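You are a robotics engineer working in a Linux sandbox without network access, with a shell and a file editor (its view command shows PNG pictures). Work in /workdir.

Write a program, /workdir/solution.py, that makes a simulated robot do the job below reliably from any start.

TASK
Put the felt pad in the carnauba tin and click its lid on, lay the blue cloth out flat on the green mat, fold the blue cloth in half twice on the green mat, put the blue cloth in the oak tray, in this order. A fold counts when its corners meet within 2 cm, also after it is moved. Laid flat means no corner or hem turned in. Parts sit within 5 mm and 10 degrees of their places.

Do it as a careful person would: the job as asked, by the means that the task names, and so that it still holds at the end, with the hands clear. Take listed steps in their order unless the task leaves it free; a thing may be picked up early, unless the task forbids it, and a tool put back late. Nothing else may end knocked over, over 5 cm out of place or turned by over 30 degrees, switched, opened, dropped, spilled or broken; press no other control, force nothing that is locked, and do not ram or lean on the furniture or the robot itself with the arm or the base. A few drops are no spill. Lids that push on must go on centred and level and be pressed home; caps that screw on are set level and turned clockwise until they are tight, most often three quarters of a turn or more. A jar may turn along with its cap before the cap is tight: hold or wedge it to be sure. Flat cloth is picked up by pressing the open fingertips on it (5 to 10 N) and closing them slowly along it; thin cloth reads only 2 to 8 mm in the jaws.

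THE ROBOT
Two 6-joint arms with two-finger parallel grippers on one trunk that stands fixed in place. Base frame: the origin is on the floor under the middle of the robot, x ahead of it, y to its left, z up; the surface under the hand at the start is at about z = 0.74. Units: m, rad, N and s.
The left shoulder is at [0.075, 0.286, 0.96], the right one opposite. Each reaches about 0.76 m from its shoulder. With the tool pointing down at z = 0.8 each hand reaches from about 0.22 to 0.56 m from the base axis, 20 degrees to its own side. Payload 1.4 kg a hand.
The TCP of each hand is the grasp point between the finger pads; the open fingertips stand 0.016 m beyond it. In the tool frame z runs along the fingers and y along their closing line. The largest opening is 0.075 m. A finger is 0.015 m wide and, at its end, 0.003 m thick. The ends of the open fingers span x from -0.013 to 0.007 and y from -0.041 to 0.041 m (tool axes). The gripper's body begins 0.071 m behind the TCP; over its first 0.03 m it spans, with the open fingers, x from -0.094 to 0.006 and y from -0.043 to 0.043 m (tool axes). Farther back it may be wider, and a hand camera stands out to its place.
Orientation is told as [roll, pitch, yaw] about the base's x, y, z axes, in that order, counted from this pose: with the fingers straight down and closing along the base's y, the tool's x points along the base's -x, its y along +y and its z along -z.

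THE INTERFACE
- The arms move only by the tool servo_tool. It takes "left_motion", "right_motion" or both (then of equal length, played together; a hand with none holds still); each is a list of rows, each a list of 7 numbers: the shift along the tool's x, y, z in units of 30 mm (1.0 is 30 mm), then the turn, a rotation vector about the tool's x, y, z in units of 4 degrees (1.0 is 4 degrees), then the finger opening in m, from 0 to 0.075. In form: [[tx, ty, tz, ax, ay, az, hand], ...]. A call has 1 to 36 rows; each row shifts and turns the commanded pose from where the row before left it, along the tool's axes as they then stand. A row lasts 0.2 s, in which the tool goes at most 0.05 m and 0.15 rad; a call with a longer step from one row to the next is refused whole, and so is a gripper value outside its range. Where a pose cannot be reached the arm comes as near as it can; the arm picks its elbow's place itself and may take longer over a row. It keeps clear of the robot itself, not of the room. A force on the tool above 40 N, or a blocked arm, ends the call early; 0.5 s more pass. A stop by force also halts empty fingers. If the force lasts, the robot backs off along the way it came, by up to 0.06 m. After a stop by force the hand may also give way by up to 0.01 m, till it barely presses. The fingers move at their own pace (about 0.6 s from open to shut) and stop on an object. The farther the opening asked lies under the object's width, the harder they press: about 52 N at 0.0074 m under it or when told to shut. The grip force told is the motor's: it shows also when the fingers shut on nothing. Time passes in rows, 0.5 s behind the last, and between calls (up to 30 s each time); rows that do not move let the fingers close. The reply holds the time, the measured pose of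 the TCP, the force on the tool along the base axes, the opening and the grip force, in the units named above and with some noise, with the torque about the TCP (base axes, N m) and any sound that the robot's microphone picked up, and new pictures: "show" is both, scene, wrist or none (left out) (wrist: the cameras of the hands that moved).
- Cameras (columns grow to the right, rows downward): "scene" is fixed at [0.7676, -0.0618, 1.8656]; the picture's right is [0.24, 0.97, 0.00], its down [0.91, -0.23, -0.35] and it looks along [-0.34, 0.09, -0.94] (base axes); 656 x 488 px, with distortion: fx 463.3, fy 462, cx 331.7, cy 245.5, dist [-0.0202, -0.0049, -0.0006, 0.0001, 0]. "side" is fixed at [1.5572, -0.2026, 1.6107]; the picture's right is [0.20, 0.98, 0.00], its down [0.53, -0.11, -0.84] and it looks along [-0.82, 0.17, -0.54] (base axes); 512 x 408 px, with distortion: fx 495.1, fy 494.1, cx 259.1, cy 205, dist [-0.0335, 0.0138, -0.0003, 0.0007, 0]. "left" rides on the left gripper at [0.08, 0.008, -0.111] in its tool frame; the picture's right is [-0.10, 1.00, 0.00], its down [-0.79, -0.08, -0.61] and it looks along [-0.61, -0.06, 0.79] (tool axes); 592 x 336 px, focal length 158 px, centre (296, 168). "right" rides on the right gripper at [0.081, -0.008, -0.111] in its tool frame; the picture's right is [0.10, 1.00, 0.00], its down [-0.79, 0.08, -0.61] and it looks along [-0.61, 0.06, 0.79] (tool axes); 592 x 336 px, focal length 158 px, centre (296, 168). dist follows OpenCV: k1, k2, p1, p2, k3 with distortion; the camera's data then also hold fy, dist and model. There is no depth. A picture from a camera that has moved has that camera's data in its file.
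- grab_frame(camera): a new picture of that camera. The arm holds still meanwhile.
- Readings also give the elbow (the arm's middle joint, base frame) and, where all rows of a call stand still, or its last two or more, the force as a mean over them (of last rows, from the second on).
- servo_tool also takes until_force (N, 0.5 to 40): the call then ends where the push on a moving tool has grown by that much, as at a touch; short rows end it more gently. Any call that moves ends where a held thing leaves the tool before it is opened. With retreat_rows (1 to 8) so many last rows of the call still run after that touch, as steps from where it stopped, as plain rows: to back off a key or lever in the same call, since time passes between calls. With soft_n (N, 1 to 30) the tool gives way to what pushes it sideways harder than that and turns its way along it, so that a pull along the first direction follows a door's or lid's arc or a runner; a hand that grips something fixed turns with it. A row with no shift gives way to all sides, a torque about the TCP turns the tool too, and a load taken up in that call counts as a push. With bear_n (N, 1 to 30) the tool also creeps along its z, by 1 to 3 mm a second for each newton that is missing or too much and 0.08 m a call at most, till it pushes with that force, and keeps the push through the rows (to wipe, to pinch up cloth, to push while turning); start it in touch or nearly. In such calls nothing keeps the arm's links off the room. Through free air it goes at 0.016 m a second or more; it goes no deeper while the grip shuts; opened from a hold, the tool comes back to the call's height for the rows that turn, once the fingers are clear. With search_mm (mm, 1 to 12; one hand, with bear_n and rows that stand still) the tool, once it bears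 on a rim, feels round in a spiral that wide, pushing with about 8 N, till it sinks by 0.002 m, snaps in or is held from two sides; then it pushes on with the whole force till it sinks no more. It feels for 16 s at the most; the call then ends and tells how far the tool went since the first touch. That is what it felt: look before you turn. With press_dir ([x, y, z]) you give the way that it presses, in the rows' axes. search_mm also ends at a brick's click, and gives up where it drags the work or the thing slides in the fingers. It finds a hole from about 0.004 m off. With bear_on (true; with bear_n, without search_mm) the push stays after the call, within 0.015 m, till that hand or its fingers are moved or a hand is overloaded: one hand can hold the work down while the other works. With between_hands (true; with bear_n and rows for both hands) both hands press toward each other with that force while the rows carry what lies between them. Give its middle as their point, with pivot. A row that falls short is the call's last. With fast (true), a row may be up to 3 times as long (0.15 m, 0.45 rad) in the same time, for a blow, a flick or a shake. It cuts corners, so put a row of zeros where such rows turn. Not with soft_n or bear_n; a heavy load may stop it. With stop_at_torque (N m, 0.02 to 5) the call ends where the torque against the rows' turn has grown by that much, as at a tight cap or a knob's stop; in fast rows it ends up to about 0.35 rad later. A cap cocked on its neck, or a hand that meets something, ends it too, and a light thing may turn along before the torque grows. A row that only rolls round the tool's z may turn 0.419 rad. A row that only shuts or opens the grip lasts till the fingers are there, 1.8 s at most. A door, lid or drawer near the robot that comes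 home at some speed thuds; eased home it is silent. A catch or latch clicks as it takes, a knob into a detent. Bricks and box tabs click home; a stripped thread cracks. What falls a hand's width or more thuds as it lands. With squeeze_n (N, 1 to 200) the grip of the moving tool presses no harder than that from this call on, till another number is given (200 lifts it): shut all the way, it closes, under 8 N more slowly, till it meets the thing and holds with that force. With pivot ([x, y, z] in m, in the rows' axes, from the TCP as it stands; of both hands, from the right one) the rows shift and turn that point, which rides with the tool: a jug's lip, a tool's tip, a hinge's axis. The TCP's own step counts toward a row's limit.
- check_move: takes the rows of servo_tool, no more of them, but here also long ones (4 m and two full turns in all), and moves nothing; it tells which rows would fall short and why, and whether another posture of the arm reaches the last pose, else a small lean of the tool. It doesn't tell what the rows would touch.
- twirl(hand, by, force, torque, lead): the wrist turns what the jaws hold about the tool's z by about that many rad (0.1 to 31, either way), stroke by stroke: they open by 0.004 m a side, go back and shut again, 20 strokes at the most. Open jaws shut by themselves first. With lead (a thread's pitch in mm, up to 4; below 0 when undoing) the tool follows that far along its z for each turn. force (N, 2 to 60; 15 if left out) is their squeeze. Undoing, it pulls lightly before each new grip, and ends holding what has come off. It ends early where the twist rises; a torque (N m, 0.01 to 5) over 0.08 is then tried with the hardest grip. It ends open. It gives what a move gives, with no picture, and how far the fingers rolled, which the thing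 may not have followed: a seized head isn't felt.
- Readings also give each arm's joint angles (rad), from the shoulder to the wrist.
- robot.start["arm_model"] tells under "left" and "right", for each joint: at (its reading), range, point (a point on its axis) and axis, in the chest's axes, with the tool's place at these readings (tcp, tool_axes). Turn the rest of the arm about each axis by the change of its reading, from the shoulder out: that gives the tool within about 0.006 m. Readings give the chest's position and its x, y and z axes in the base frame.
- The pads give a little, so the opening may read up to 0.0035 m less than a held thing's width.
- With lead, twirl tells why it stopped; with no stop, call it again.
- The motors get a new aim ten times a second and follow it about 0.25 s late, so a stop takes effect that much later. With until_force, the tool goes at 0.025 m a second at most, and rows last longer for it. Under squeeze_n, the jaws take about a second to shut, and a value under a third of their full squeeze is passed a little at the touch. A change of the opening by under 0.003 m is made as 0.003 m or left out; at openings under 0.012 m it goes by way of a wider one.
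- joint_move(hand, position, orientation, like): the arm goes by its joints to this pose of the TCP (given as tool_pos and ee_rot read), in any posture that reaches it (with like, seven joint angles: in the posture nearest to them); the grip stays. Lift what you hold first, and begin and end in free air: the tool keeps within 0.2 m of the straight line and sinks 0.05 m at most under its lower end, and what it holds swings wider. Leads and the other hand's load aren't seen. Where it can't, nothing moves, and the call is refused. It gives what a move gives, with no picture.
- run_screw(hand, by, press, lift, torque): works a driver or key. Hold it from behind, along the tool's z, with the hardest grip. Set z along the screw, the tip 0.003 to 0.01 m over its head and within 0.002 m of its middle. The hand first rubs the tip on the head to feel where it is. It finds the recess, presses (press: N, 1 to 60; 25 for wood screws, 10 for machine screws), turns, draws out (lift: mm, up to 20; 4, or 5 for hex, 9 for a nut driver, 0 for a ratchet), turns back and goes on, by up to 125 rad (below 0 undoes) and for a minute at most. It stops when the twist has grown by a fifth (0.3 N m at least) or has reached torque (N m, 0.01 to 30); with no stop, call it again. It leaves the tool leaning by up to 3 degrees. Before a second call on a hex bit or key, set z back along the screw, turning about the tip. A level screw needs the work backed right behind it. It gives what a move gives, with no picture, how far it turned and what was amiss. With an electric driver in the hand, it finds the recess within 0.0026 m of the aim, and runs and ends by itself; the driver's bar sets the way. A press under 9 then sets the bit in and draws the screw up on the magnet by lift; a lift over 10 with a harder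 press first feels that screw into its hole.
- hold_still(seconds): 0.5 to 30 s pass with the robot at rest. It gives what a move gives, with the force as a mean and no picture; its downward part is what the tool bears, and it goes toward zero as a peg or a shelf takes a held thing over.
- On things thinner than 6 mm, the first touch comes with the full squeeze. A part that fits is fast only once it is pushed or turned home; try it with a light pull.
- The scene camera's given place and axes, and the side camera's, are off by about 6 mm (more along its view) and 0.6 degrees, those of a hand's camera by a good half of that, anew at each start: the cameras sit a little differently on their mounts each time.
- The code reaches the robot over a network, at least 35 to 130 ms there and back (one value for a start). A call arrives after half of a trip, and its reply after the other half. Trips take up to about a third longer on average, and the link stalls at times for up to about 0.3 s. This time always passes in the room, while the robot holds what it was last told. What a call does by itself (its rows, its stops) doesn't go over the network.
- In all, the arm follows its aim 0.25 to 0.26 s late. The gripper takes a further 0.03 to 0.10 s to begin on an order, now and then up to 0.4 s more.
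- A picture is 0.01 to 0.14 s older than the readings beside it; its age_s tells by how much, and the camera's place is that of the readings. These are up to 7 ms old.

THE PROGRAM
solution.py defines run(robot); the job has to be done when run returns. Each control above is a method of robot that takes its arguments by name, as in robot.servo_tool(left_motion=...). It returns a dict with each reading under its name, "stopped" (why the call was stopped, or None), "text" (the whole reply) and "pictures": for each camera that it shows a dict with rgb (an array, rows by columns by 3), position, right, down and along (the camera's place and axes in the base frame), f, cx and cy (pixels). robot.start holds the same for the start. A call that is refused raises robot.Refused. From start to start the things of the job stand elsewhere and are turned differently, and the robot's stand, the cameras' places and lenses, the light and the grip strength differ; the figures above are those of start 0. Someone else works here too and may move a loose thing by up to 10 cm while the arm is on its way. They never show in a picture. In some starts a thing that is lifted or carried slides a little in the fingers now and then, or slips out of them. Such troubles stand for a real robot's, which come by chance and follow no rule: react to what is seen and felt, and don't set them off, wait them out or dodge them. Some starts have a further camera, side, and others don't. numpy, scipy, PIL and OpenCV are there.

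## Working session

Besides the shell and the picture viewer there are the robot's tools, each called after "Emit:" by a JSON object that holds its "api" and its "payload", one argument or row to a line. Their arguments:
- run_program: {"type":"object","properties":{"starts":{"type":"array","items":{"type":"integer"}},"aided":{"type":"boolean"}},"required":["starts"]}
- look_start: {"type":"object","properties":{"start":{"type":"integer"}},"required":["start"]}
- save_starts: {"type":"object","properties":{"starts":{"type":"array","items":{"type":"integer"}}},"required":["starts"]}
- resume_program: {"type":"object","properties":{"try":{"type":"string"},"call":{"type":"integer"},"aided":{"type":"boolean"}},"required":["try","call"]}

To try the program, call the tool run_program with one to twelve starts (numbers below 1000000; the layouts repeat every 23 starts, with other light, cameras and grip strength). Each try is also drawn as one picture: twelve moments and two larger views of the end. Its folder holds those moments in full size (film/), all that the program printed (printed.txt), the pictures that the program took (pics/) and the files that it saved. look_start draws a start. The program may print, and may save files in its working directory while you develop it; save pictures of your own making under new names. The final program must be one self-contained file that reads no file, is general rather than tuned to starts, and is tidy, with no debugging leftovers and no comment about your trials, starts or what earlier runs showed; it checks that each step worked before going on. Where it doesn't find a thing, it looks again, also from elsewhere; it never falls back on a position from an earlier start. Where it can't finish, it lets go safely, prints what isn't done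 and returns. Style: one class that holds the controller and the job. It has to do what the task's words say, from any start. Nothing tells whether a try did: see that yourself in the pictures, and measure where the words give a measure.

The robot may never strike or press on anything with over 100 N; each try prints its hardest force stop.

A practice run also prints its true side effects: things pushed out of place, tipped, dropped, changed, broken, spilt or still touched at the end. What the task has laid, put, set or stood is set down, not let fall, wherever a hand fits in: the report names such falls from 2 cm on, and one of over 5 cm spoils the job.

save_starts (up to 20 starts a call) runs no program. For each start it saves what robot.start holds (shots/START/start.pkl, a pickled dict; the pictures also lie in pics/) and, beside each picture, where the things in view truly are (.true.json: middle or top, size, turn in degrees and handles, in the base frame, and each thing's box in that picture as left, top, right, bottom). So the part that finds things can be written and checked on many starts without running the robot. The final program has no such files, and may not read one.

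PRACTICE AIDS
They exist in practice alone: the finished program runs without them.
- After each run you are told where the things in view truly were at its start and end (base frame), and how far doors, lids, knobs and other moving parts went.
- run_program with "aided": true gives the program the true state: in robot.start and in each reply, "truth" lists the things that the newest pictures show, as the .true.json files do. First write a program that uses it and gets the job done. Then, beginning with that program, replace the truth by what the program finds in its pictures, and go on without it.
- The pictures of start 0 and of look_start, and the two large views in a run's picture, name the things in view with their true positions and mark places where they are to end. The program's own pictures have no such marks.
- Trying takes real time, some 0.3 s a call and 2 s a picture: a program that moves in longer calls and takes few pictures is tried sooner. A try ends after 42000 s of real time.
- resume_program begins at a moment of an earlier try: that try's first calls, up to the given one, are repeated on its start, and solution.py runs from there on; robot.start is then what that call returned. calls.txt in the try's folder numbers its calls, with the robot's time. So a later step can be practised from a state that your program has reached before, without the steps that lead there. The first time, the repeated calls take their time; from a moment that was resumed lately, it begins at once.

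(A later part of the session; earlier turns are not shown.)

View /workdir/view/m.png

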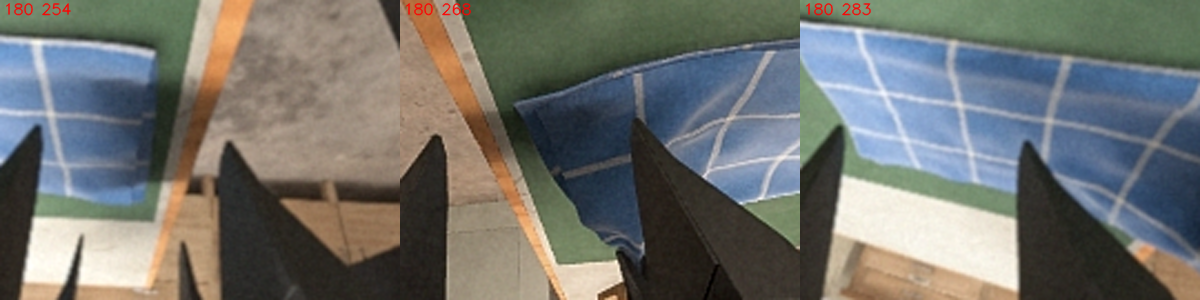

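```bash
cd /workdir && wc -l src/*.py && cat src/70_cloth.py
```

```text
   69 src/10_head.py
  228 src/20_geom.py
  152 src/30_vision.py
  101 src/40_tray_vision.py
  143 src/42_cloth_vision.py
  243 src/50_ctrl.py
  246 src/60_tray.py
  547 src/70_cloth.py
    3 src/90_tail.py
 1732 total
    # ------------------------------------------------------------ handling cloth

    def see_cloth(self):
        for _ in range(3):
            self.park()
            self.scene = self.look("scene")
            outline = cloth_outline(self.scene, self.mat)
            if outline is not None:
                return outline
        raise RuntimeError("the blue cloth was not found")

    def sweep(self, *stations, **options):
        """Takes hands through stations, each of which gives every hand's pose."""
        return self.move({hand: [station[hand] for station in stations] for hand in stations[0]}, **options)

    def grip_at(self, hand, tip, inset=INSET, lean=0.1):
        """The pose on the bench that closes as nearly across a tip of the cloth as the arm allows, or None."""
        point = tip.place + inset * tip.inward
        if by_wall(self.tray, point):
            return None
        point = at_height(point, level_at(self.tray, point))
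        out = outward(hand, point)
        twist = wrapped(bearing(tip.inward) - out, np.pi) if tip.yaw is None else wrapped(tip.yaw - out)
        for share in np.linspace(1, 0, 21):
            pose = self.reaching(hand, point, lean, out + share * twist)
            if pose is not None:
                return pose
        return None

    def arms_clear(self, *stations):
        """Whether the arms keep clear of each other in these stations, with a finger's width to spare."""
        motions = {}
        with suppress(RuntimeError, self.robot.Refused):
            for hand, side in SIDE.items():
                poses = [self.as_read(hand, self.nearest_to(hand, shifted(each[hand], [0, -0.01 * side, 0])))
                         for each in stations]
                motions[hand + "_motion"] = [row_between(*step, OPEN) for step in zip([self.aim[hand]] + poses, poses)]
            return "other arm" not in self.robot.check_move(**motions)["text"]
        return False

    def hover(self, grips, opening):
        """Brings the hands, from outside, to just above their grips; tells whether they got there."""
        middle = np.mean([pose[:3, 3] for pose in grips.values()], axis=0)
        apart = {hand: shifted(pose, 0.05 * UP + (0.12 - min(length(pose[:3, 3] - middle), 0.12))
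                               * unit(pose[:3, 3] - middle)) for hand, pose in grips.items()}
        there = all(length(self.tip(hand) - pose[:3, 3]) < 0.04 for hand, pose in grips.items())
        if not (there or self.travel(apart, opening=opening, height=TABLE + 0.08)):
            return False
        self.sweep(raised(grips, 0.019), opening=opening)
        self.settle(raised(grips, 0.016), within=0.002, tries=2)
        self.grips.update(grips)
        return True

    def rake(self, grips, force, opening, drift=(0, 0)):
        """Presses the open fingers on the cloth and closes them slowly along it; gives where the hands end.

        They move on with the drift (a unit vector) so that the leading finger stays in its place.
        """
        closing = self.opening[next(iter(grips))] - opening
        ends = {hand: shifted(pose, at_height(drift, 0) * closing / 2) for hand, pose in grips.items()}
        self.sweep(grips, pressed(grips, force), rows=2)
        self.sweep(pressed(ends, force), opening=opening, rows=int(closing / 0.0059), squeeze_n=200)
        return ends

    def tighten(self, hands, force):
        """Shuts the fingers step by step, only until they hold so hard: a crushed tuck does not fall open again."""
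        for opening in (0.008, 0.0048, 0.0016):
            loose = [hand for hand in hands if self.squeeze(hand) < force and self.opening[hand] > opening + 0.003]
            if loose:
                self.sweep(dict.fromkeys(loose), opening=opening)

    def nip(self, grips, force, drift):
        """Rakes up a tuck of cloth and lifts it."""
        grips = self.rake(grips, force, 0.008, drift)
        self.tighten(grips, 7)
        self.sweep(raised(grips, 0.002))
        self.tighten(grips, 3)
        self.sweep(raised(grips, 0.02), rows=2)

    def pinch(self, tips, inset=INSET, opening=PINCH, lean=0.1, drift=(0, 0)):
        """Pinches the cloth up at each hand's tip, deeper and wider where that fails; tells whether all hold."""
        for more in (0.0, 0.005, 0.012):
            grips = {hand: self.grip_at(hand, tip, inset + more, lean) for hand, tip in tips.items()
                     if not (more and self.holding(hand))}
            if not grips or any(pose is None for pose in grips.values()):
                break
            if not self.hover(grips, min(opening + 2 * more, WIDE_PINCH)):
                break
            self.nip(grips, max(6.5, 140 * opening) + 200 * more, drift)
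        return self.holding(*tips)

    def holding(self, *hands):
        return all(0.0008 < self.width(hand) < 0.025 and self.squeeze(hand) > 0.6 for hand in hands)

    def let_go(self, *hands, opening=PINCH):
        self.sweep(dict.fromkeys(hands), opening=opening)
        self.withdraw(*hands)

    def set_down(self, *hands, opening=PINCH):
        """Lets go of the cloth; where a carry ended early, only after lowering it onto the bench."""
        for hand in hands:
            x, y, height = self.tip(hand) - TABLE * UP
            if height > 0.03 and self.holding(hand):
                place = [np.clip(x, self.mat[0] - 0.05, 0.58), max(y, self.mat[1] - 0.05)]
                self.carry([{hand: placed(self.pose(hand), at_height(place, TABLE + up))} for up in (height, 0.015)])
        self.let_go(*hands, opening=opening)

    def withdraw(self, *hands):
        self.sweep({hand: shifted(self.aimed(hand), 0.02 * UP - 0.03 * self.aimed(hand)[:3, 2]) for hand in hands},
                   speed=0.12)

    def carry(self, stations, speed=0.2):
        """Takes hands smoothly through stations, as nearly as they reach; tells whether all still hold."""
        steps = []
        for first, second in zip([{hand: self.aimed(hand) for hand in stations[0]}] + stations, stations):
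            count = max(rows_between(first[hand], second[hand], 0.95 * speed) for hand in first)
            steps += [{hand: self.nearest_to(hand, blend(first[hand], second[hand], (row + 1) / count))
                       for hand in first} for row in range(count)]
        return self.sweep(*steps, speed=speed, calm=True) and self.holding(*stations[0])

    def lined_up(self, middle, angle, gap, height, tilt=0.0):
        """A station for both hands on such a line, set against it as at the pinch, then tilted about it."""
        station, change = {}, angle - line_between(self.grips)[1]
        for hand, side in SIDE.items():
            yaw = yaw_of(self.grips[hand])
            pose = tilted(turned(self.grips[hand], np.clip(yaw + change, -2.2, 2.2) - yaw), angle - np.pi / 2, tilt)
            station[hand] = placed(pose, at_height(middle + side * gap / 2 * heading(angle), TABLE + height))
        return station

    def hoisting(self, middle, gap, height):
        """Stations that lift what both hands hold until it hangs, and bring them abreast."""
        first_middle, first_angle, _ = line_between(self.grips)
        return [self.lined_up(first_middle + moved * (middle - first_middle),
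                              first_angle + swung * wrapped(np.pi / 2 - first_angle), gap, height)
                for moved, swung in ((0.4, 0.3), (0.7, 0.7), (1.0, 1.0))]

    def stretch(self):
        """Draws the hands apart until the cloth between them is taut; tells how far apart that is."""
        for _ in range(10):
            self.sweep({hand: shifted(self.aimed(hand), [0, 0.015 * side, 0]) for hand, side in SIDE.items()}, rows=2)
            gap = self.tip("left")[1] - self.tip("right")[1]
            if self.aimed("left")[1, 3] - self.aimed("right")[1, 3] - gap > 0.014 or not self.holding(*SIDE):
                break
        return gap

    def hang_out(self, outline, spent):
        """Lifts the cloth by its outermost tip in reach and draws it out, so that its farthest corner trails."""
        x, y, middle = self.spot[0] - 0.02, max(self.mat[1] - 0.09, -0.15), outline.mean(axis=0)
        tips = sorted(tips_of(outline), key=lambda tip: 0.1 * near_any(tip, spent) - length(tip.place - middle))
        anywhere = [Tip(place + part * (middle - place), np.pi, unit(middle - place))
                    for part in (0, 0.4, 0.8) for place in outline[::20]]
        for hand, tip in [*product(SIDE, tips), *product(SIDE, anywhere)]:
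            if self.grip_at(hand, tip) is not None:
                if self.pinch({hand: tip}):
                    way = [(np.clip(y, tip.place[1] - 0.2, tip.place[1] + 0.1), 0.47), (y, 0.47), (y + 0.08, 0.4),
                           (y + 0.4, 0.06), (y + 0.48, 0.01)]
                    self.carry([{hand: leaning([x, across, TABLE + height], -0.6 * SIDE[hand], 0.1)}
                                for across, height in way])
                return self.set_down(hand)
        raise RuntimeError("the cloth lies out of reach")

    def laying(self, way, start, end):
        """Places and heights through which to lay hanging cloth down this way, along x from start to end."""
        span = np.clip(start, max(0.26, self.mat[0] - MAT / 2 - 0.02), 0.73) - end[0]
        return [(end + [np.clip(span, -to_go, to_go), 0], height) for to_go, height in way]

    def lay_out(self, tips, way):
        """Lifts the cloth by two tips, stretches it and lays it down along the way, clear of the tray."""
        if self.pinch(tips):
            gap = max(line_between(self.grips)[2] - 0.035, 0.16)
            if self.carry(self.hoisting(way[0][0], gap, way[0][1] + 0.015)):
                gap = self.stretch() - 0.008
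            spare = [0, max(0, gap - 0.3) / 2]
            self.carry([self.lined_up(place + spare, np.pi / 2, gap, height) for place, height in way], 0.16)
        self.set_down(*SIDE)

    def lay_way(self, tips, inward):
        """The way to lay the cloth by these tips, toward the robot or away from it; None if the arms cannot."""
        self.grips = {hand: self.grip_at(hand, tip) for hand, tip in tips.items()}
        if any(pose is None for pose in self.grips.values()):
            return None
        end = self.spot[0] - 0.155 if inward else max(0.66, self.spot[0] + 0.147)
        way = self.laying(LAYING, 1.0 * inward, np.array([end, self.spot[1]]))
        gap = max(line_between(self.grips)[2] - 0.035, 0.16)
        stations = [raised(self.grips, 0.08), self.grips, *self.hoisting(way[0][0], gap, way[0][1])]
        return way if self.arms_clear(*stations, self.lined_up(way[-1][0], np.pi / 2, gap, 0.02)) else None

    def plan_lay(self, outline, spent, turn_over):
        """The best tips that both hands can lay the cloth out by and the way to lay it, or None."""
        for tips, beyond in pairs_of(outline, spent):
            abreast = bearing(tips["left"].place - tips["right"].place) - np.pi / 2
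            for tips in tips, {hand: tip._replace(yaw=abreast) for hand, tip in tips.items()}:
                way = self.lay_way(tips, beyond != turn_over)
                if way is not None:
                    return tips, way
        return None

    def stroke(self, hand, start, end, force, pin):
        """Slides one slanting finger over the cloth like a shovel, which opens a curled hem; the other hand pins it."""
        way, out, other = bearing(end - start), outward(hand, start), OTHER[hand]
        slant = tilted(leaning(start, out + wrapped(way + np.pi / 2 - out, np.pi), 0.1), way, 0.7)
        poses = []
        for point in np.linspace(start, end, 8):
            pose = self.nearest_to(hand, placed(slant, point + at_height(0.017 * heading(way), 0.014)))
            poses.append(placed(pose, at_height(pose[:3, 3], point[2] + (PINCH / 2 + 0.003) * abs(pose[2, 1]))))
        back = self.aimed(hand), self.aimed(other)
        self.go(other, shifted(pin, 0.04 * UP), opening=WIDE_PINCH, rows=2)
        self.go(other, pin, pushing(other, pin, -10 * UP), speed=0.1, rows=2)
        self.go(hand, shifted(poses[0], 0.04 * UP), shifted(poses[0], 0.012 * UP), opening=PINCH)
        self.go(hand, *(pushing(hand, pose, -force * UP) for pose in poses), speed=0.06)
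        self.go(hand, shifted(poses[-1], 0.04 * UP), back[0])
        self.go(other, pin, shifted(pin, 0.04 * UP), back[1])

    def open_corner(self, outline, index):
        """Strokes a blunt corner outward, with the opposite corner pinned."""
        corners, short = four_corners(outline)[0], shortfalls(outline)
        hand = "right" if index < 2 else "left"
        tip, opposite = corner_tip(corners, index), corner_tip(corners, index - 2)
        grips = {hand: self.grip_at(hand, tip),
                 OTHER[hand]: self.grip_at(OTHER[hand], opposite, 2 * short[index - 2] + 0.08)}
        if all(pose is not None for pose in grips.values()) and self.travel(raised(grips, 0.04)):
            ends = tip.place + np.outer([2 * short[index] + 0.025, -0.012], tip.inward)
            self.stroke(hand, *at_height(ends, TABLE + 0.003), 1.5, grips[OTHER[hand]])

    def pull_hem(self, corners, hem, shifts):
        """Presses on both ends of a hem, draws them apart and slides them on by the shifts."""
        ends = [tip.place + 0.036 * tip.inward for tip in (corner_tip(corners, index) for index in hem)]
        apart = at_height(unit(ends[0] - ends[1]), 0)
        stations = [{hand: self.nearest_to(hand, leaning(at_height(place, TABLE + 0.001), outward(hand, place), 0.2))
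                     for hand, place in zip(SIDE, ends + part * shifts)} for part in np.linspace(0, 1, 6)]
        above = raised(stations[0], 0.025)
        if self.arms_clear(raised(above, 0.08), stations[0], stations[-1]) and self.travel(above, opening=0.0):
            self.settle(above, within=0.004, tries=1)
            self.sweep(stations[0], pressed(stations[0], 5), rows=2)
            self.sweep(*({hand: pushing(hand, shifted(pose, 0.01 * SIDE[hand] * apart), 4 * SIDE[hand] * apart - 5 * UP)
                          for hand, pose in station.items()} for station in stations), speed=0.08)
            self.sweep(raised({hand: self.pose(hand) for hand in SIDE}, 0.04))

    def dress(self, outline):
        """Opens the spread cloth's blunt corners, then draws its hems straight and to their places; gives its outline."""
        stroked, pulled = np.ones(4), np.zeros(2)
        while is_open(outline):
            corners, short = four_corners(outline)[0], shortfalls(outline)
            if short.max() > 0.01:
                index = short.argmax()
                if short[index] > stroked[index] - 0.004:
                    break
                stroked[index] = short[index]
                self.open_corner(outline, index)
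< truncated lines 261-300 >
...ms; tells whether the fingers drew both halves in alike."""
        grips = {hand: self.grip_at(hand, tip, 0.018) for hand, tip in halving_line(self.scene, corners).items()}
        if any(pose is None for pose in grips.values()) or not self.hover(grips, WIDE_PINCH):
            return False
        tips = {hand: halving_line(self.look(hand), corners)[hand] for hand in SIDE}
        if not self.pinch({hand: tip._replace(yaw=tip.yaw + self.skew) for hand, tip in tips.items()}, 0.018, WIDE_PINCH):
            return False
        misses = [(between_corners(self.look(hand), corners, hand) - self.tip(hand)[:2]) @ heading(tip.yaw + np.pi / 2)
                  for hand, tip in tips.items()]
        return np.abs(misses).max() < 0.0065

    def halve(self, corners):
        """Lifts the cloth by its middle line, so that the halves hang together, and lays them down."""
        if self.pinch_middles(corners):
            middle, _, gap = line_between(self.grips)
            way = self.laying(HALVING, 1.0, np.array([max(0.37, self.mat[0] - 0.17), middle[1]]))
            if self.carry(self.hoisting(way[0][0], gap + 0.004, way[0][1] + 0.025)):
                self.carry([self.lined_up(place, np.pi / 2, gap + 0.004, height, 0.7) for place, height in way], 0.12)
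        self.set_down(*SIDE, opening=0.024)

    def swivel(self, corners, goal):
        """Presses on two opposite corners of the halved cloth and turns it till its fold is on the right."""
        middle = corners.mean(axis=0)
        angle = np.pi / 2 - bearing(corners[1:3].mean(axis=0) - middle)
        tips = {"left": corner_tip(corners, 2), "right": corner_tip(corners, 0)}
        stations, bearing_down = [], []
        for part in np.linspace(0, 1, 21):
            frame = np.r_[middle + part * (goal - middle), part * angle]
            points = {hand: from_frame(frame, tip.place + 0.045 * tip.inward - middle) for hand, tip in tips.items()}
            stations.append({hand: self.nearest_to(hand, leaning(at_height(point, TABLE + 0.003),
                                                                 frame[2] - 0.8 - 0.5 * SIDE[hand], 0.0))
                             for hand, point in points.items()})
            bearing_down.append({hand: pushing(hand, pose, at_height(unit(points[hand] - frame[:2]), -6))
                                 for hand, pose in stations[-1].items()})
        self.travel(raised(stations[0], 0.025), opening=0.0)
        self.sweep(stations[0], bearing_down[0], rows=2)
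        self.sweep(*bearing_down, speed=0.1)
        self.sweep(stations[-1], raised(stations[-1], 0.04))
        self.park("left")

    def astride(self, hand, corner, ahead, inset, height, tilt=0.0):
        """A pose that faces the other hand, so far ahead and inward from a corner (a frame) of the halved cloth."""
        return self.nearest_to(hand, facing(hand, corner, [ahead, inset, height], 0.42, tilt))

    def see_corner(self, hand, tip, yaw):
        return np.r_[outer_corners(self.look(hand), tip, TABLE + 0.004, 0.15).mean(axis=0), yaw]

    def scoop(self, hand, tip, yaw):
        """Slips one finger under the hem that the other hand holds up, slides it to the corner and shuts the fingers.

        Unlike a pinch this leaves no crease. Gives how far ahead and inward of the corner the fingertips hold.
        """
        def shovel(ahead, inset, height=0.009, opening=OPEN):
            pose = facing(hand, corner, [ahead, inset, height], 0.3, 0.72)
            return shifted(pose, opening / 2 * SIDE[hand] * pose[:3, 1])

        corner, other = np.r_[tip.place, yaw], OTHER[hand]
        for more in (0.0, 0.006, 0.012):
            self.go(hand, self.astride(hand, corner, 0.01, 0.005, 0.04), opening=OPEN)
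            corner = self.see_corner(hand, tip, yaw)
            entry = min(0.06, abs(into_frame(corner, self.tip(other))[1]) / 2) + more
            aloof, before, under = shovel(-0.012, -0.01, 0.025), shovel(-0.01, entry), shovel(0.028 + more, entry)
            if not self.arms_clear(*({hand: pose, other: self.aimed(other)} for pose in (aloof, before, under))):
                break
            self.go(hand, aloof, shifted(before, 0.003 * UP))
            self.settle({hand: before}, within=0.002, tries=2)
            self.go(hand, under, shovel(0.02, 0.018), speed=0.06)
            self.go(hand, shovel(0.02, 0.018, opening=0.008), opening=0.008, rows=8, squeeze_n=200)
            self.tighten([hand], 7)
            if self.holding(hand) and self.width(hand) > 0.002:
                return into_frame(corner, self.tip(hand)) * [1, -SIDE[hand]]
            self.go(hand, shovel(0.015, 0.018), shovel(-0.02, 0.018, 0.015), opening=OPEN, rows=4)
            self.go(other, shifted(self.aimed(other), 0.008 * UP))
        raise RuntimeError("the finger would not go under the hem")

    def take_end(self, corners, yaw):
        """Gets both near corners of the halved cloth by their faces, each hand lifting the hem for the other."""
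        tips = {"left": corner_tip(corners, 3), "right": corner_tip(corners, 0)}
        left, right = (partial(self.astride, hand, np.r_[tip.place, yaw]) for hand, tip in tips.items())
        if not self.hover({"left": left(0.01, 0.005, 0.025), "right": right(0.01, 0.015, 0.025)}, OPEN):
            raise RuntimeError("the end of the cloth is out of reach")
        place = from_frame(self.see_corner("right", tips["right"], yaw), [END_PINCH / 2 - 0.005, 0])
        if not self.pinch({"right": Tip(place, np.pi, heading(yaw + np.pi / 2), yaw + np.pi / 2)},
                          0.018, END_PINCH, 0.6, heading(yaw)):
            raise RuntimeError("the end of the cloth would not stay in the fingers")
        self.go("right", right(END_PINCH, 0.034, 0.052, -0.4), speed=0.1)
        hold = self.scoop("left", tips["left"], yaw)
        self.go("right", right(0.035, 0.018, 0.012), speed=0.1)
        self.go("right", right(0.01, 0.018, 0.015), opening=OPEN, rows=3)
        self.sweep({"left": left(0.04, 0.035, 0.045, -0.35), "right": right(0.01, 0.005, 0.04)}, speed=0.12)
        return hold, self.scoop("right", tips["right"], yaw)

    def fold_over(self, corners):
        """Lays the near end of the halved cloth on the far end."""
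        def station(back, height):
            return {hand: self.astride(hand, end, -back - ahead, inset, height)
                    for hand, end, (ahead, inset) in zip(SIDE, ends, holds)}

        yaw = bearing(corners[1] + corners[2] - corners[0] - corners[3])
        tips, holds = (corner_tip(corners, 2), corner_tip(corners, 1)), self.take_end(corners, yaw)
        ends = [np.r_[tip.place, yaw] for tip in tips]
        if not self.carry([station(0.24, 0.06), station(0.18, 0.075), station(0.12, 0.07)], 0.1):
            raise RuntimeError("the end of the cloth would not stay in the fingers")
        ends = [self.see_corner(hand, tip, yaw) for hand, tip in zip(SIDE, tips)]
        self.carry([station(0.018, 0.035), station(0.006, 0.018)], 0.1)
        self.settle(station(0.006, 0.018), within=0.002, tries=2)
        self.sweep(station(-0.006, 0.022), opening=0.04, rows=3)
        self.sweep(station(-0.01, 0.06))

    def steer(self, places, angle):
        """Presses the open fingers on the folded cloth and slides it through places, turning it on the first leg."""
        places = np.concatenate([np.linspace(first, second, 16) for first, second in zip(places, places[1:])])
        yaw = (outward("right", places[0]) + outward("right", places[-1]) - angle) / 2
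        poses = [self.reaching("right", at_height(place, TABLE + 0.006), yaw=yaw + angle * min(step / 15, 1))
                 for step, place in enumerate(places)]
        if any(pose is None for pose in poses):
            return
        if self.travel({"right": shifted(poses[0], 0.03 * UP)}, opening=OPEN):
            self.go("right", poses[0], pushing("right", poses[0], -6 * UP), rows=2)
            self.go("right", *(pushing("right", pose, -6 * UP) for pose in poses), speed=0.1, rest=1)
            self.go("right", shifted(self.pose("right"), 0.04 * UP))

    def see_square(self, opening):
        """Finds the folded cloth, whose open corner lies at about this bearing from its middle."""
        outline = self.see_cloth()
        if misshape(outline, (CLOTH / 2, CLOTH / 2)) > 0.03:
            raise RuntimeError("the cloth is not folded square")
        corners = four_corners(outline)[0]
        corners = np.roll(corners, -np.argmax(corners @ heading(opening)), axis=0)
        level = level_at(self.tray, corners.mean(axis=0))
        ends = outer_corners(self.scene, corner_tip(corners, 0), level + 0.004)
        tip = Tip(ends.mean(axis=0), np.pi / 2, unit(corners[2] - ends.mean(axis=0)))
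        neat, top = top_corner(self.scene, corners, level + 0.008)
        self.square = Square(corners, tip, max(length(ends[0] - ends[1]), *length(ends - top)), neat)

    def check_square(self):
        oversize = side_lengths(self.square.corners)[[3, 0]].max() - CLOTH / 2
        if self.square.apart > 0.02 or self.square.neat < 0.7 or oversize > 0.013:
            raise RuntimeError("the corners of the cloth do not meet")

    def gather(self):
        """Shuts the fingers on all layers of the open corner, from beside it; gives the hand's pose."""
        tip = corner_tip(self.square.corners, 2)
        out = outward("right", (tip.place + self.tray[:2]) / 2)
        tip = tip._replace(yaw=out + wrapped(bearing(tip.inward) - out, np.pi))
        for more in (0.0, 0.005, 0.01):
            grip = self.grip_at("right", tip, DEEP_INSET + more, 0.0)
            if grip is None or not self.hover({"right": grip}, OPEN):
                break
            self.rake({"right": grip}, 5, 0.014)
            self.go("right", shifted(grip, 0.001 * UP))
            self.tighten(["right"], 10)
            if self.width("right") > 0.003:
                return grip
            self.go("right", None, opening=0.05)
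        raise RuntimeError("the corner of the folded cloth could not be taken")

    def pat_down(self, grip):
        """Lets go of the open corner and strokes the ridge flat that the pinch has left."""
        inward = corner_tip(self.square.corners, 2).inward
        self.go("right", None, opening=0.05)
        place = self.tip("right")[:2] - (DEEP_INSET - 0.01) * inward
        pat = self.nearest_to("right", placed(grip, at_height(place, level_at(self.tray, place) + 0.008)))
        inside = shifted(pat, at_height(0.06 * inward, 0.004))
        self.go("right", shifted(self.aimed("right"), 0.045 * UP))
        self.go("right", shifted(inside, 0.035 * UP), opening=0.008, rows=3)
        self.go("right", inside, pat, pushing("right", pat, -3 * UP), speed=0.06, rows=2)
        self.go("right", shifted(pat, 0.04 * UP))
        self.see_square(bearing(-self.square.tip.inward))

    def line_up(self):
        """Slides and turns the folded cloth, a little at a time, until it points at the tray's corner."""
        way = self.tray[2] + self.entry
        start = self.tray[:2] + RUN_UP * heading(way)
        for _ in range(5):
            middle, opening = self.square.corners.mean(axis=0), bearing(-self.square.tip.inward)
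            angle = wrapped(way - bearing(corner_tip(self.square.corners, 2).inward))
            if abs(angle) < 0.12 and length(middle - start) < 0.024:
                break
            goal = start if abs(angle) < 1.15 else (middle + start) / 2
            angle = np.clip(angle, -1.15, 1.15)
            self.steer([middle, [goal[0], max(middle[1], goal[1])], goal], angle)
            self.see_square(opening + 0.6 * angle)

    # ------------------------------------------------------------ the job

    def fold_twice(self, corners):
        self.halve(corners)
        outline = self.see_cloth()
        if misshape(outline, (CLOTH / 2, CLOTH)) > 0.011:
            raise RuntimeError("the first fold is crooked")
        self.swivel(four_corners(outline)[0], [self.spot[0], np.clip(0, self.mat[1] - 0.1, self.mat[1] + 0.1)])
        outline = self.see_cloth()
        if misshape(outline, (CLOTH, CLOTH / 2)) > 0.011:
            raise RuntimeError("the halved cloth would not turn")
        self.fold_over(four_corners(outline)[0])
        self.see_square(np.pi / 4)
        self.check_square()

    def stow_cloth(self):
        """Draws the folded cloth by its open corner over a corner of the tray and down into the well."""
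        self.see_tray(self.tray[:2])
        back = heading(self.tray[2] + self.entry)
        for _ in range(3):
            if beyond_tray(self.tray, self.square.corners).min() > 0:
                self.line_up()
            grip = self.gather()
            to_go = (grip[:2, 3] - self.tray[:2]) @ back
            way = [(to_go - 0.01, 0.06)] + [step for step in STOWING if step[0] < to_go]
            self.carry([{"right": placed(grip, at_height(self.tray[:2] + far * back, TABLE + height))}
                        for far, height in way], 0.08)
            self.pat_down(grip)
            if abs(into_frame(self.tray, self.square.corners)).max() < TRAY_OUTER:
                return self.check_square()
        raise RuntimeError("the cloth would not go into the tray")

    def put_cloth_away(self):
        """Lays the cloth flat, folds it and stows it, from the beginning again where a step goes wrong."""
        self.see_tray(self.tray[:2])
        self.slide_tray(self.plan_bench())
        for rounds_left in range(11, -1, -1):
            try:
                self.fold_twice(self.flatten())
                return self.stow_cloth()
            except (RuntimeError, self.robot.Refused):
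                if not rounds_left:
                    raise
                self.free_hands()

    def free_hands(self):
        held = [hand for hand in SIDE if self.squeeze(hand) > 1.5]
        if held and self.mat is not None:
            self.set_down(*held, opening=OPEN)

    def survey(self):
        self.calibrate()
        self.spot = np.clip([0.44, 0], self.mat[:2] - 0.035, self.mat[:2] + 0.03)
        self.see_tray(self.mat[:2] - [0, 0.33])
        self.home = self.tray

    def tidy_up(self):
        """Lets go of what is still held, slides the tray back to where it stood and takes the hands away."""
        self.free_hands()
        if self.home is not None:
            self.see_tray(self.tray[:2])
            self.slide_tray(self.home)
        self.park()

    def run(self):
        steps = [(self.survey, "finding the things"), (self.put_pad_in_tin, "pad into the tin"),
                 (self.put_lid_on, "lid on the tin"), (self.put_cloth_away, "cloth flat, folded twice and in the tray")]
        for todo in (steps, [(self.tidy_up, "tray back in its place, hands clear")]):
            try:
                while todo:
                    todo[0][0]()
                    todo.pop(0)
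            except (RuntimeError, self.robot.Refused) as trouble:
                print(f"Stopped: {trouble}. Not done: {'; '.join(name for _, name in todo)}.")
```

```bash
cd /workdir && sed -n 258,304p src/70_cloth.py; cat src/10_head.py src/20_geom.py
```

```text
                self.pull_hem(corners, HEMS[index], shifts[index])
            outline = self.see_cloth()
        return outline

    def flatten(self):
        """Lays the cloth out again and again, by the best corners that show, until it lies flat on the mat.

        A corner that stroking does not open is turned under: then the next lay turns the cloth over.
        """
        spent, tries = [], 0
        for attempt in range(40):
            outline = self.dress(self.see_cloth())
            corners = four_corners(outline)[0]
            if misshape(outline, (CLOTH, CLOTH)) <= 0.0075 and abs(into_frame(self.mat, corners)).max() < MAT / 2:
                return corners
            turn_over = is_open(outline) and shortfalls(outline).max() > 0.012
            if is_open(outline):
                spent = [corners[shortfalls(outline).argmax()]]
            worth_laying = tries < 12 if spread_of(outline) > 0.6 else attempt and tries < 4
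            plan = self.plan_lay(outline, spent, turn_over) if worth_laying else None
            if plan is None:
                self.hang_out(outline, spent)
                spent, tries = [self.tip("left")[:2]], 0
            else:
                self.lay_out(*plan)
                spent, tries = [self.tip(hand)[:2] for hand in SIDE], tries + 1
        raise RuntimeError("the cloth would not lie flat")

    skew = 0.12

    def pinch_middles(self, corners):
        """Pinches up the middles of the left and right hems; tells whether the fingers drew both halves in alike."""
        grips = {hand: self.grip_at(hand, tip, 0.018) for hand, tip in halving_line(self.scene, corners).items()}
        if any(pose is None for pose in grips.values()) or not self.hover(grips, WIDE_PINCH):
            return False
        tips = {hand: halving_line(self.look(hand), corners)[hand] for hand in SIDE}
        if not self.pinch({hand: tip._replace(yaw=tip.yaw + self.skew) for hand, tip in tips.items()}, 0.018, WIDE_PINCH):
            return False
        misses = [(between_corners(self.look(hand), corners, hand) - self.tip(hand)[:2]) @ heading(tip.yaw + np.pi / 2)
                  for hand, tip in tips.items()]
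        return np.abs(misses).max() < 0.0065

    def halve(self, corners):
        """Lifts the cloth by its middle line, so that the halves hang together, and lays them down."""
        if self.pinch_middles(corners):
            middle, _, gap = line_between(self.grips)
            way = self.laying(HALVING, 1.0, np.array([max(0.37, self.mat[0] - 0.17), middle[1]]))
"""Packs a waxing kit away: pad into the tin, lid on, cloth laid flat, folded twice, into the tray.

The mat's edges tie the scene camera and both arms into one frame, in which all places are told.
A pose is a 4 x 4 matrix with the tool's axes and the point between the fingertips.
"""
import re
from collections import namedtuple
from contextlib import suppress
from functools import partial
from itertools import permutations, product

import cv2
import numpy as np
from scipy import ndimage
from scipy.interpolate import interp1d
from scipy.optimize import least_squares
from scipy.spatial.transform import Rotation

# The things of the job (m).
TABLE = 0.74
MAT = 0.44
CLOTH = 0.325
TRAY_FLOOR, LEDGE_TOP, TRAY_TOP = TABLE + 0.008, TABLE + 0.018, TABLE + 0.032
TRAY_INNER, TRAY_WALL, TRAY_OUTER, TRAY_LEDGE = 0.104, 0.109, 0.114, 0.198  # from the middle of its well
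RUN_UP = 0.31  # from the folded cloth to the middle of the well
Round = namedtuple("Round", "name radius height look bite squeeze", defaults=[None, None])
PAD = Round("felt pad", 0.0195, 0.019, "felt", bite=0.0065, squeeze=15)
TIN = Round("tin", 0.025, 0.032, "wax")  # as it stands out of the ledge
LID = Round("lid", 0.028, 0.013, "metal", bite=0.009, squeeze=200)
RIM = LEDGE_TOP + TIN.height
WAX = LEDGE_TOP + 0.0095  # what the pad lies on in the tin
SEAT = LEDGE_TOP + 0.023  # the lower edge of the lid on the tin
WOOD, BLUE = -0.25, 0.28  # against the mat, wood is less blue than the first, the cloth more than the second

# The robot.
SIDE = {"left": 1, "right": -1}
OTHER = {"left": "right", "right": "left"}
OPEN, WIDE_PINCH, END_PINCH, PINCH = 0.075, 0.072, 0.05, 0.038
INSET, DEEP_INSET = 0.02, 0.03  # from a corner of the cloth to the pinch: for one layer, for four
FEELING = np.array([[0, 0], [-2, 2], [-2, -2], [3, 0], [0, 4], [0, -4]]) / 1000  # steps aside where a part jams
# Ways of laying hanging cloth down (distance still to go, height): shallow while its hem lands.
LAYING = (0.45, 0.32), (0.3, 0.268), (0.195, 0.19), (0.065, 0.045), (0.0, 0.007)
HALVING = (0.26, 0.152), (0.125, 0.103), (0.042, 0.04), (0.0, 0.012)
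STOWING = (0.05, 0.06), (-0.013, 0.04), (-0.085, 0.014)  # from the middle of the well, height
HEMS = np.array([[2, 1], [3, 0]])  # the corners for the left and the right hand at the far and at the near hem
ROW_TIME, ROW_SHIFT, ROW_TURN, MOST_ROWS = 0.2, 0.03, np.radians(4), 36
UPPER_ARM, FOREARM, WRIST, ELBOW_SET = 0.264, 0.2522, 0.074, 0.2405
TIP_BEYOND_TCP = 0.016
TIP_FROM_WRIST = np.array([0.0441, 0.0, 0.1664 + TIP_BEYOND_TCP])
HAND_CAMERA = np.array([0.081, 0.0, -0.128])
OPEN_TIPS = np.array([[0.0058, -0.0395, 0.0], [0.0058, 0.0395, 0.0]])  # as the hand's camera sees them
JOINTS_LOW = np.array([-1.4, -1.2, 0.75, -1.45, 0.2, -1.95])
JOINTS_HIGH = np.array([1.4, 1.9, 2.9, 1.47, 2.95, 1.95])
JOINTS_SPARE = np.array([0.1, 0.1, 0.15, 0.06, 0.1, 0.1])
JOINT_STIFFNESS = np.array([80.0, 80.0, 80.0, 10.0, 10.0, 10.0])  # N m / rad
TILTS = sorted(0.04 * np.arange(-16, 43), key=abs)
FINGERS_DOWN = np.diag([-1.0, 1.0, -1.0])
UP = np.array([0.0, 0.0, 1.0])

# How an arm differs from its readings: joint offsets (6), sag (4), shift and turn of its
# mount (6), shift and turn of its camera (6). What is usual, and the spread about that.
USUAL_ERRORS = np.r_[0, 0.004, 0.009, 0, 0, 0, 0.001, 0, 0.0073, 0.002, 0, 0, 0, 0, -0.018, 0, np.zeros(6)]
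ERROR_SPREAD = np.r_[0.006, 0.008, 0.008, 0.06, 0.02, 0.04, 0.0003, 0.0005, 0.001, 0.0015,
                     0.025, 0.02, 0.005, 0.003, 0.004, 0.01, 0.0025, 0.0025, 0.004, 0.006, 0.006, 0.006]

Square = namedtuple("Square", "corners tip apart neat")  # folded cloth, open corner, spread there, evenness of its top
Tip = namedtuple("Tip", "place angle inward yaw", defaults=[None])  # yaw: of the hand, if it matters


# ---------------------------------------------------------------- geometry

def turn(axis, angle):
    """Rotation about the x, y or z axis."""
    i, j = {"x": (1, 2), "y": (2, 0), "z": (0, 1)}[axis]
    matrix = np.eye(3)
    matrix[i, i] = matrix[j, j] = np.cos(angle)
    matrix[j, i], matrix[i, j] = np.sin(angle), -np.sin(angle)
    return matrix


def pose_of(point, axes):
    pose = np.eye(4)
    pose[:3, :3], pose[:3, 3] = axes, point
    return pose


def nudge(values):
    """The pose made by a shift and a rotation vector."""
    return pose_of(values[:3], cv2.Rodrigues(np.array(values[3:6], float))[0])


def placed(pose, point):
    return pose_of(point, pose[:3, :3])


def shifted(pose, shift):
    return placed(pose, pose[:3, 3] + shift)


def raised(poses, height):
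    return {hand: shifted(pose, height * UP) for hand, pose in poses.items()}


def yaw_of(pose):
    """The heading of a tool, counted as if it were swung upright."""
    axes = pose[:3, :3] @ FINGERS_DOWN
    return np.arctan2(axes[1, 0] - axes[0, 1], axes[0, 0] + axes[1, 1])


def carried(pose, points):
    return np.asarray(points) @ pose[:3, :3].T + pose[:3, 3]


def turn_between(first, second):
    return Rotation.from_matrix(first[:3, :3].T @ second[:3, :3]).as_rotvec()


def blend(first, second, part):
    axes = first[:3, :3] @ cv2.Rodrigues(turn_between(first, second) * part)[0]
    return pose_of(first[:3, 3] * (1 - part) + second[:3, 3] * part, axes)


def at_height(points, height):
    points = np.asarray(points, float)[..., :2]
    return np.concatenate([points, np.full(points.shape[:-1] + (1,), height)], axis=-1)


def length(vectors):
    return np.linalg.norm(vectors, axis=-1)


def unit(vectors):
    return vectors / (length(vectors)[..., None] + 1e-12)


def heading(angle):
    return np.stack([np.cos(angle), np.sin(angle)], axis=-1)


def bearing(vector):
    return np.arctan2(vector[..., 1], vector[..., 0])


def wrapped(angle, period=2 * np.pi):
    return (angle + period / 2) % period - period / 2


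def from_frame(frame, points):
    """Points told in a frame (x, y, yaw) on the table, as places on the table."""
    return np.asarray(points) @ turn("z", frame[2])[:2, :2].T + frame[:2]


def into_frame(frame, points):
    return (np.asarray(points)[..., :2] - frame[:2]) @ turn("z", frame[2])[:2, :2]


def rectangle(frame, size):
    """Corners in the order near right, far right, far left, near left (at yaw 0)."""
    return from_frame(frame, np.array([[-1, -1], [1, -1], [1, 1], [-1, 1]]) * np.asarray(size) / 2)


def line_between(poses):
    """The middle, bearing and length of the line from the right hand's pose to the left's."""
    left, right = (poses[hand][:2, 3] for hand in SIDE)
    return (left + right) / 2, bearing(left - right), length(left - right)


def sides_of(corners):
    return zip(corners, np.roll(corners, -1, axis=0))


def side_lengths(corners):
    return length(np.roll(corners, -1, axis=0) - corners)


def aside(first, second, points):
    """How far points lie to the left of the line from first to second."""
    return (points - first) @ heading(bearing(second - first) + np.pi / 2)


# ---------------------------------------------------------------- arms

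def shoulder(hand):
    return np.array([0.06, 0.3 * SIDE[hand], 0.96])


def arm_pose(hand, joints):
    side = SIDE[hand]
    slopes = np.array([joints[1], joints[1] + joints[2] - ELBOW_SET, joints[1:4].sum()])
    links = np.array([UPPER_ARM, FOREARM, WRIST])
    swing = turn("z", -side * joints[0])
    wrist = swing @ [0.02 + links @ np.sin(slopes), 0, links @ np.cos(slopes)]
    axes = (swing @ turn("y", slopes[2] - np.pi) @ turn("x", side * (joints[4] - np.pi / 2))
            @ turn("z", side * joints[5]) @ FINGERS_DOWN)
    return pose_of(shoulder(hand) + wrist + axes @ TIP_FROM_WRIST, axes)


def arm_joints(hand, pose):
    side = SIDE[hand]
    wrist = carried(pose, -TIP_FROM_WRIST) - shoulder(hand)
    swing = bearing(wrist)
    axes = turn("z", -swing) @ pose[:3, :3] @ FINGERS_DOWN
    lean = -np.arctan2(axes[0, 2], axes[2, 2])
    tilt = -np.arcsin(np.clip(axes[1, 2], -1, 1))
    roll = np.arctan2(axes[1, 0], axes[1, 1])
    out = length(wrist[:2]) - 0.02 - WRIST * np.sin(lean)
    up = wrist[2] + WRIST * np.cos(lean)
    cosine = (out ** 2 + up ** 2 - UPPER_ARM ** 2 - FOREARM ** 2) / (2 * UPPER_ARM * FOREARM)
    bend = np.arccos(np.clip(cosine, -1, 1))
    lift = np.arctan2(out, up) - np.arctan2(FOREARM * np.sin(bend), UPPER_ARM + FOREARM * np.cos(bend))
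    elbow = bend + ELBOW_SET
    return np.array([-side * swing, lift, elbow, np.pi - lean - lift - elbow,
                     np.pi / 2 + side * tilt, side * roll])


def reaches(hand, pose):
    joints = arm_joints(hand, pose)
    return bool((joints > JOINTS_LOW).all() and (joints < JOINTS_HIGH).all())


def within_limits(hand, pose):
    joints, low = arm_joints(hand, pose), JOINTS_LOW - JOINTS_SPARE
    drawn_in = max(0, low[2] - joints[2]) * np.array([0, -0.5, 1, -0.5, 0, 0])
    return arm_pose(hand, np.clip(joints + drawn_in, low, JOINTS_HIGH + JOINTS_SPARE))


def has_room(pose):
    """Whether a hand and its camera keep clear of the bench and of the robot's chest."""
    (x, y, z), camera = pose[:3, 3], carried(pose, HAND_CAMERA)
    off_chest = z > 0.9 or ((x > 0.235 or abs(y) > 0.48) and (camera[0] > 0.183 or abs(camera[1]) > 0.48))
    return off_chest and camera[2] > TABLE + 0.03


def true_pose(hand, joints, errors):
    """Where the hand is when its joints read so."""
    wrist_load = 1.3 * np.sin(joints[1:4].sum())
    elbow_load = wrist_load + 5 * np.sin(joints[1] + joints[2] - ELBOW_SET)
    shoulder_load = elbow_load + 8 * np.sin(joints[1])
    sag = [0, errors[6] * shoulder_load, errors[7] * elbow_load,
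           errors[8] * wrist_load + errors[9] * np.tanh(10 * wrist_load), 0, 0]
    pose = shifted(arm_pose(hand, joints + errors[:6] + sag), -shoulder(hand))
    return shifted(nudge(errors[10:16]) @ pose, shoulder(hand))


def pushing(hand, pose, force):
    """The aim at which the soft joints bear on the fingertips with this force, and with no other."""
    joints = arm_joints(hand, pose)
    levers = [(arm_pose(hand, joints + 1e-4 * step) - arm_pose(hand, joints))[:3, 3] / 1e-4 for step in np.eye(6)]
    return arm_pose(hand, joints + np.array(levers) @ force / JOINT_STIFFNESS)


def pressed(poses, force):
    return {hand: pushing(hand, pose, -force * UP) for hand, pose in poses.items()}


def row_between(first, second, opening):
    """The row of servo_tool that leads from one pose to the next."""
    tcp = [0, 0, -TIP_BEYOND_TCP]
    shift = (carried(second, tcp) - carried(first, tcp)) @ first[:3, :3]
    return np.r_[shift / ROW_SHIFT, turn_between(first, second) / ROW_TURN, np.clip(opening, 0, OPEN)].tolist()


def rows_between(first, second, speed):
    return 1 + int(max(length(second[:3, 3] - first[:3, 3]) / (speed * ROW_TIME),
                       length(turn_between(first, second)) / 0.14))


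def calmed(track):
    """A track of (pose, opening) averaged over one swing of the hanging cloth, so that it sets off none."""
    track = track[:1] + track + track[-1:] * 2
    points = ndimage.uniform_filter1d([pose[:3, 3] for pose, _ in track], 5, axis=0, mode="nearest")
    return [(placed(pose, point), opening) for (pose, opening), point in zip(track, points)]


def outward(hand, point):
    return bearing(np.asarray(point)[:2] - shoulder(hand)[:2])


def leaning(point, yaw, lean):
    """Fingertips level with each other, leaning from straight down toward the heading yaw."""
    return pose_of(point, turn("z", yaw) @ turn("y", -lean) @ FINGERS_DOWN)


def turned(pose, angle):
    return pose_of(pose[:3, 3], turn("z", angle) @ pose[:3, :3])


def tilted(pose, toward, angle):
    return pose_of(pose[:3, 3], turn("z", toward) @ turn("y", -angle) @ turn("z", -toward) @ pose[:3, :3])



def facing(hand, frame, offset, lean, tilt):
    """A pose ahead, inward and up from a frame, with the fingers leaning inward and tilted ahead."""
    point = at_height(from_frame(frame, [offset[0], -SIDE[hand] * offset[1]]), TABLE + offset[2])
    return tilted(leaning(point, frame[2] - SIDE[hand] * np.pi / 2, lean), frame[2], tilt)
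```

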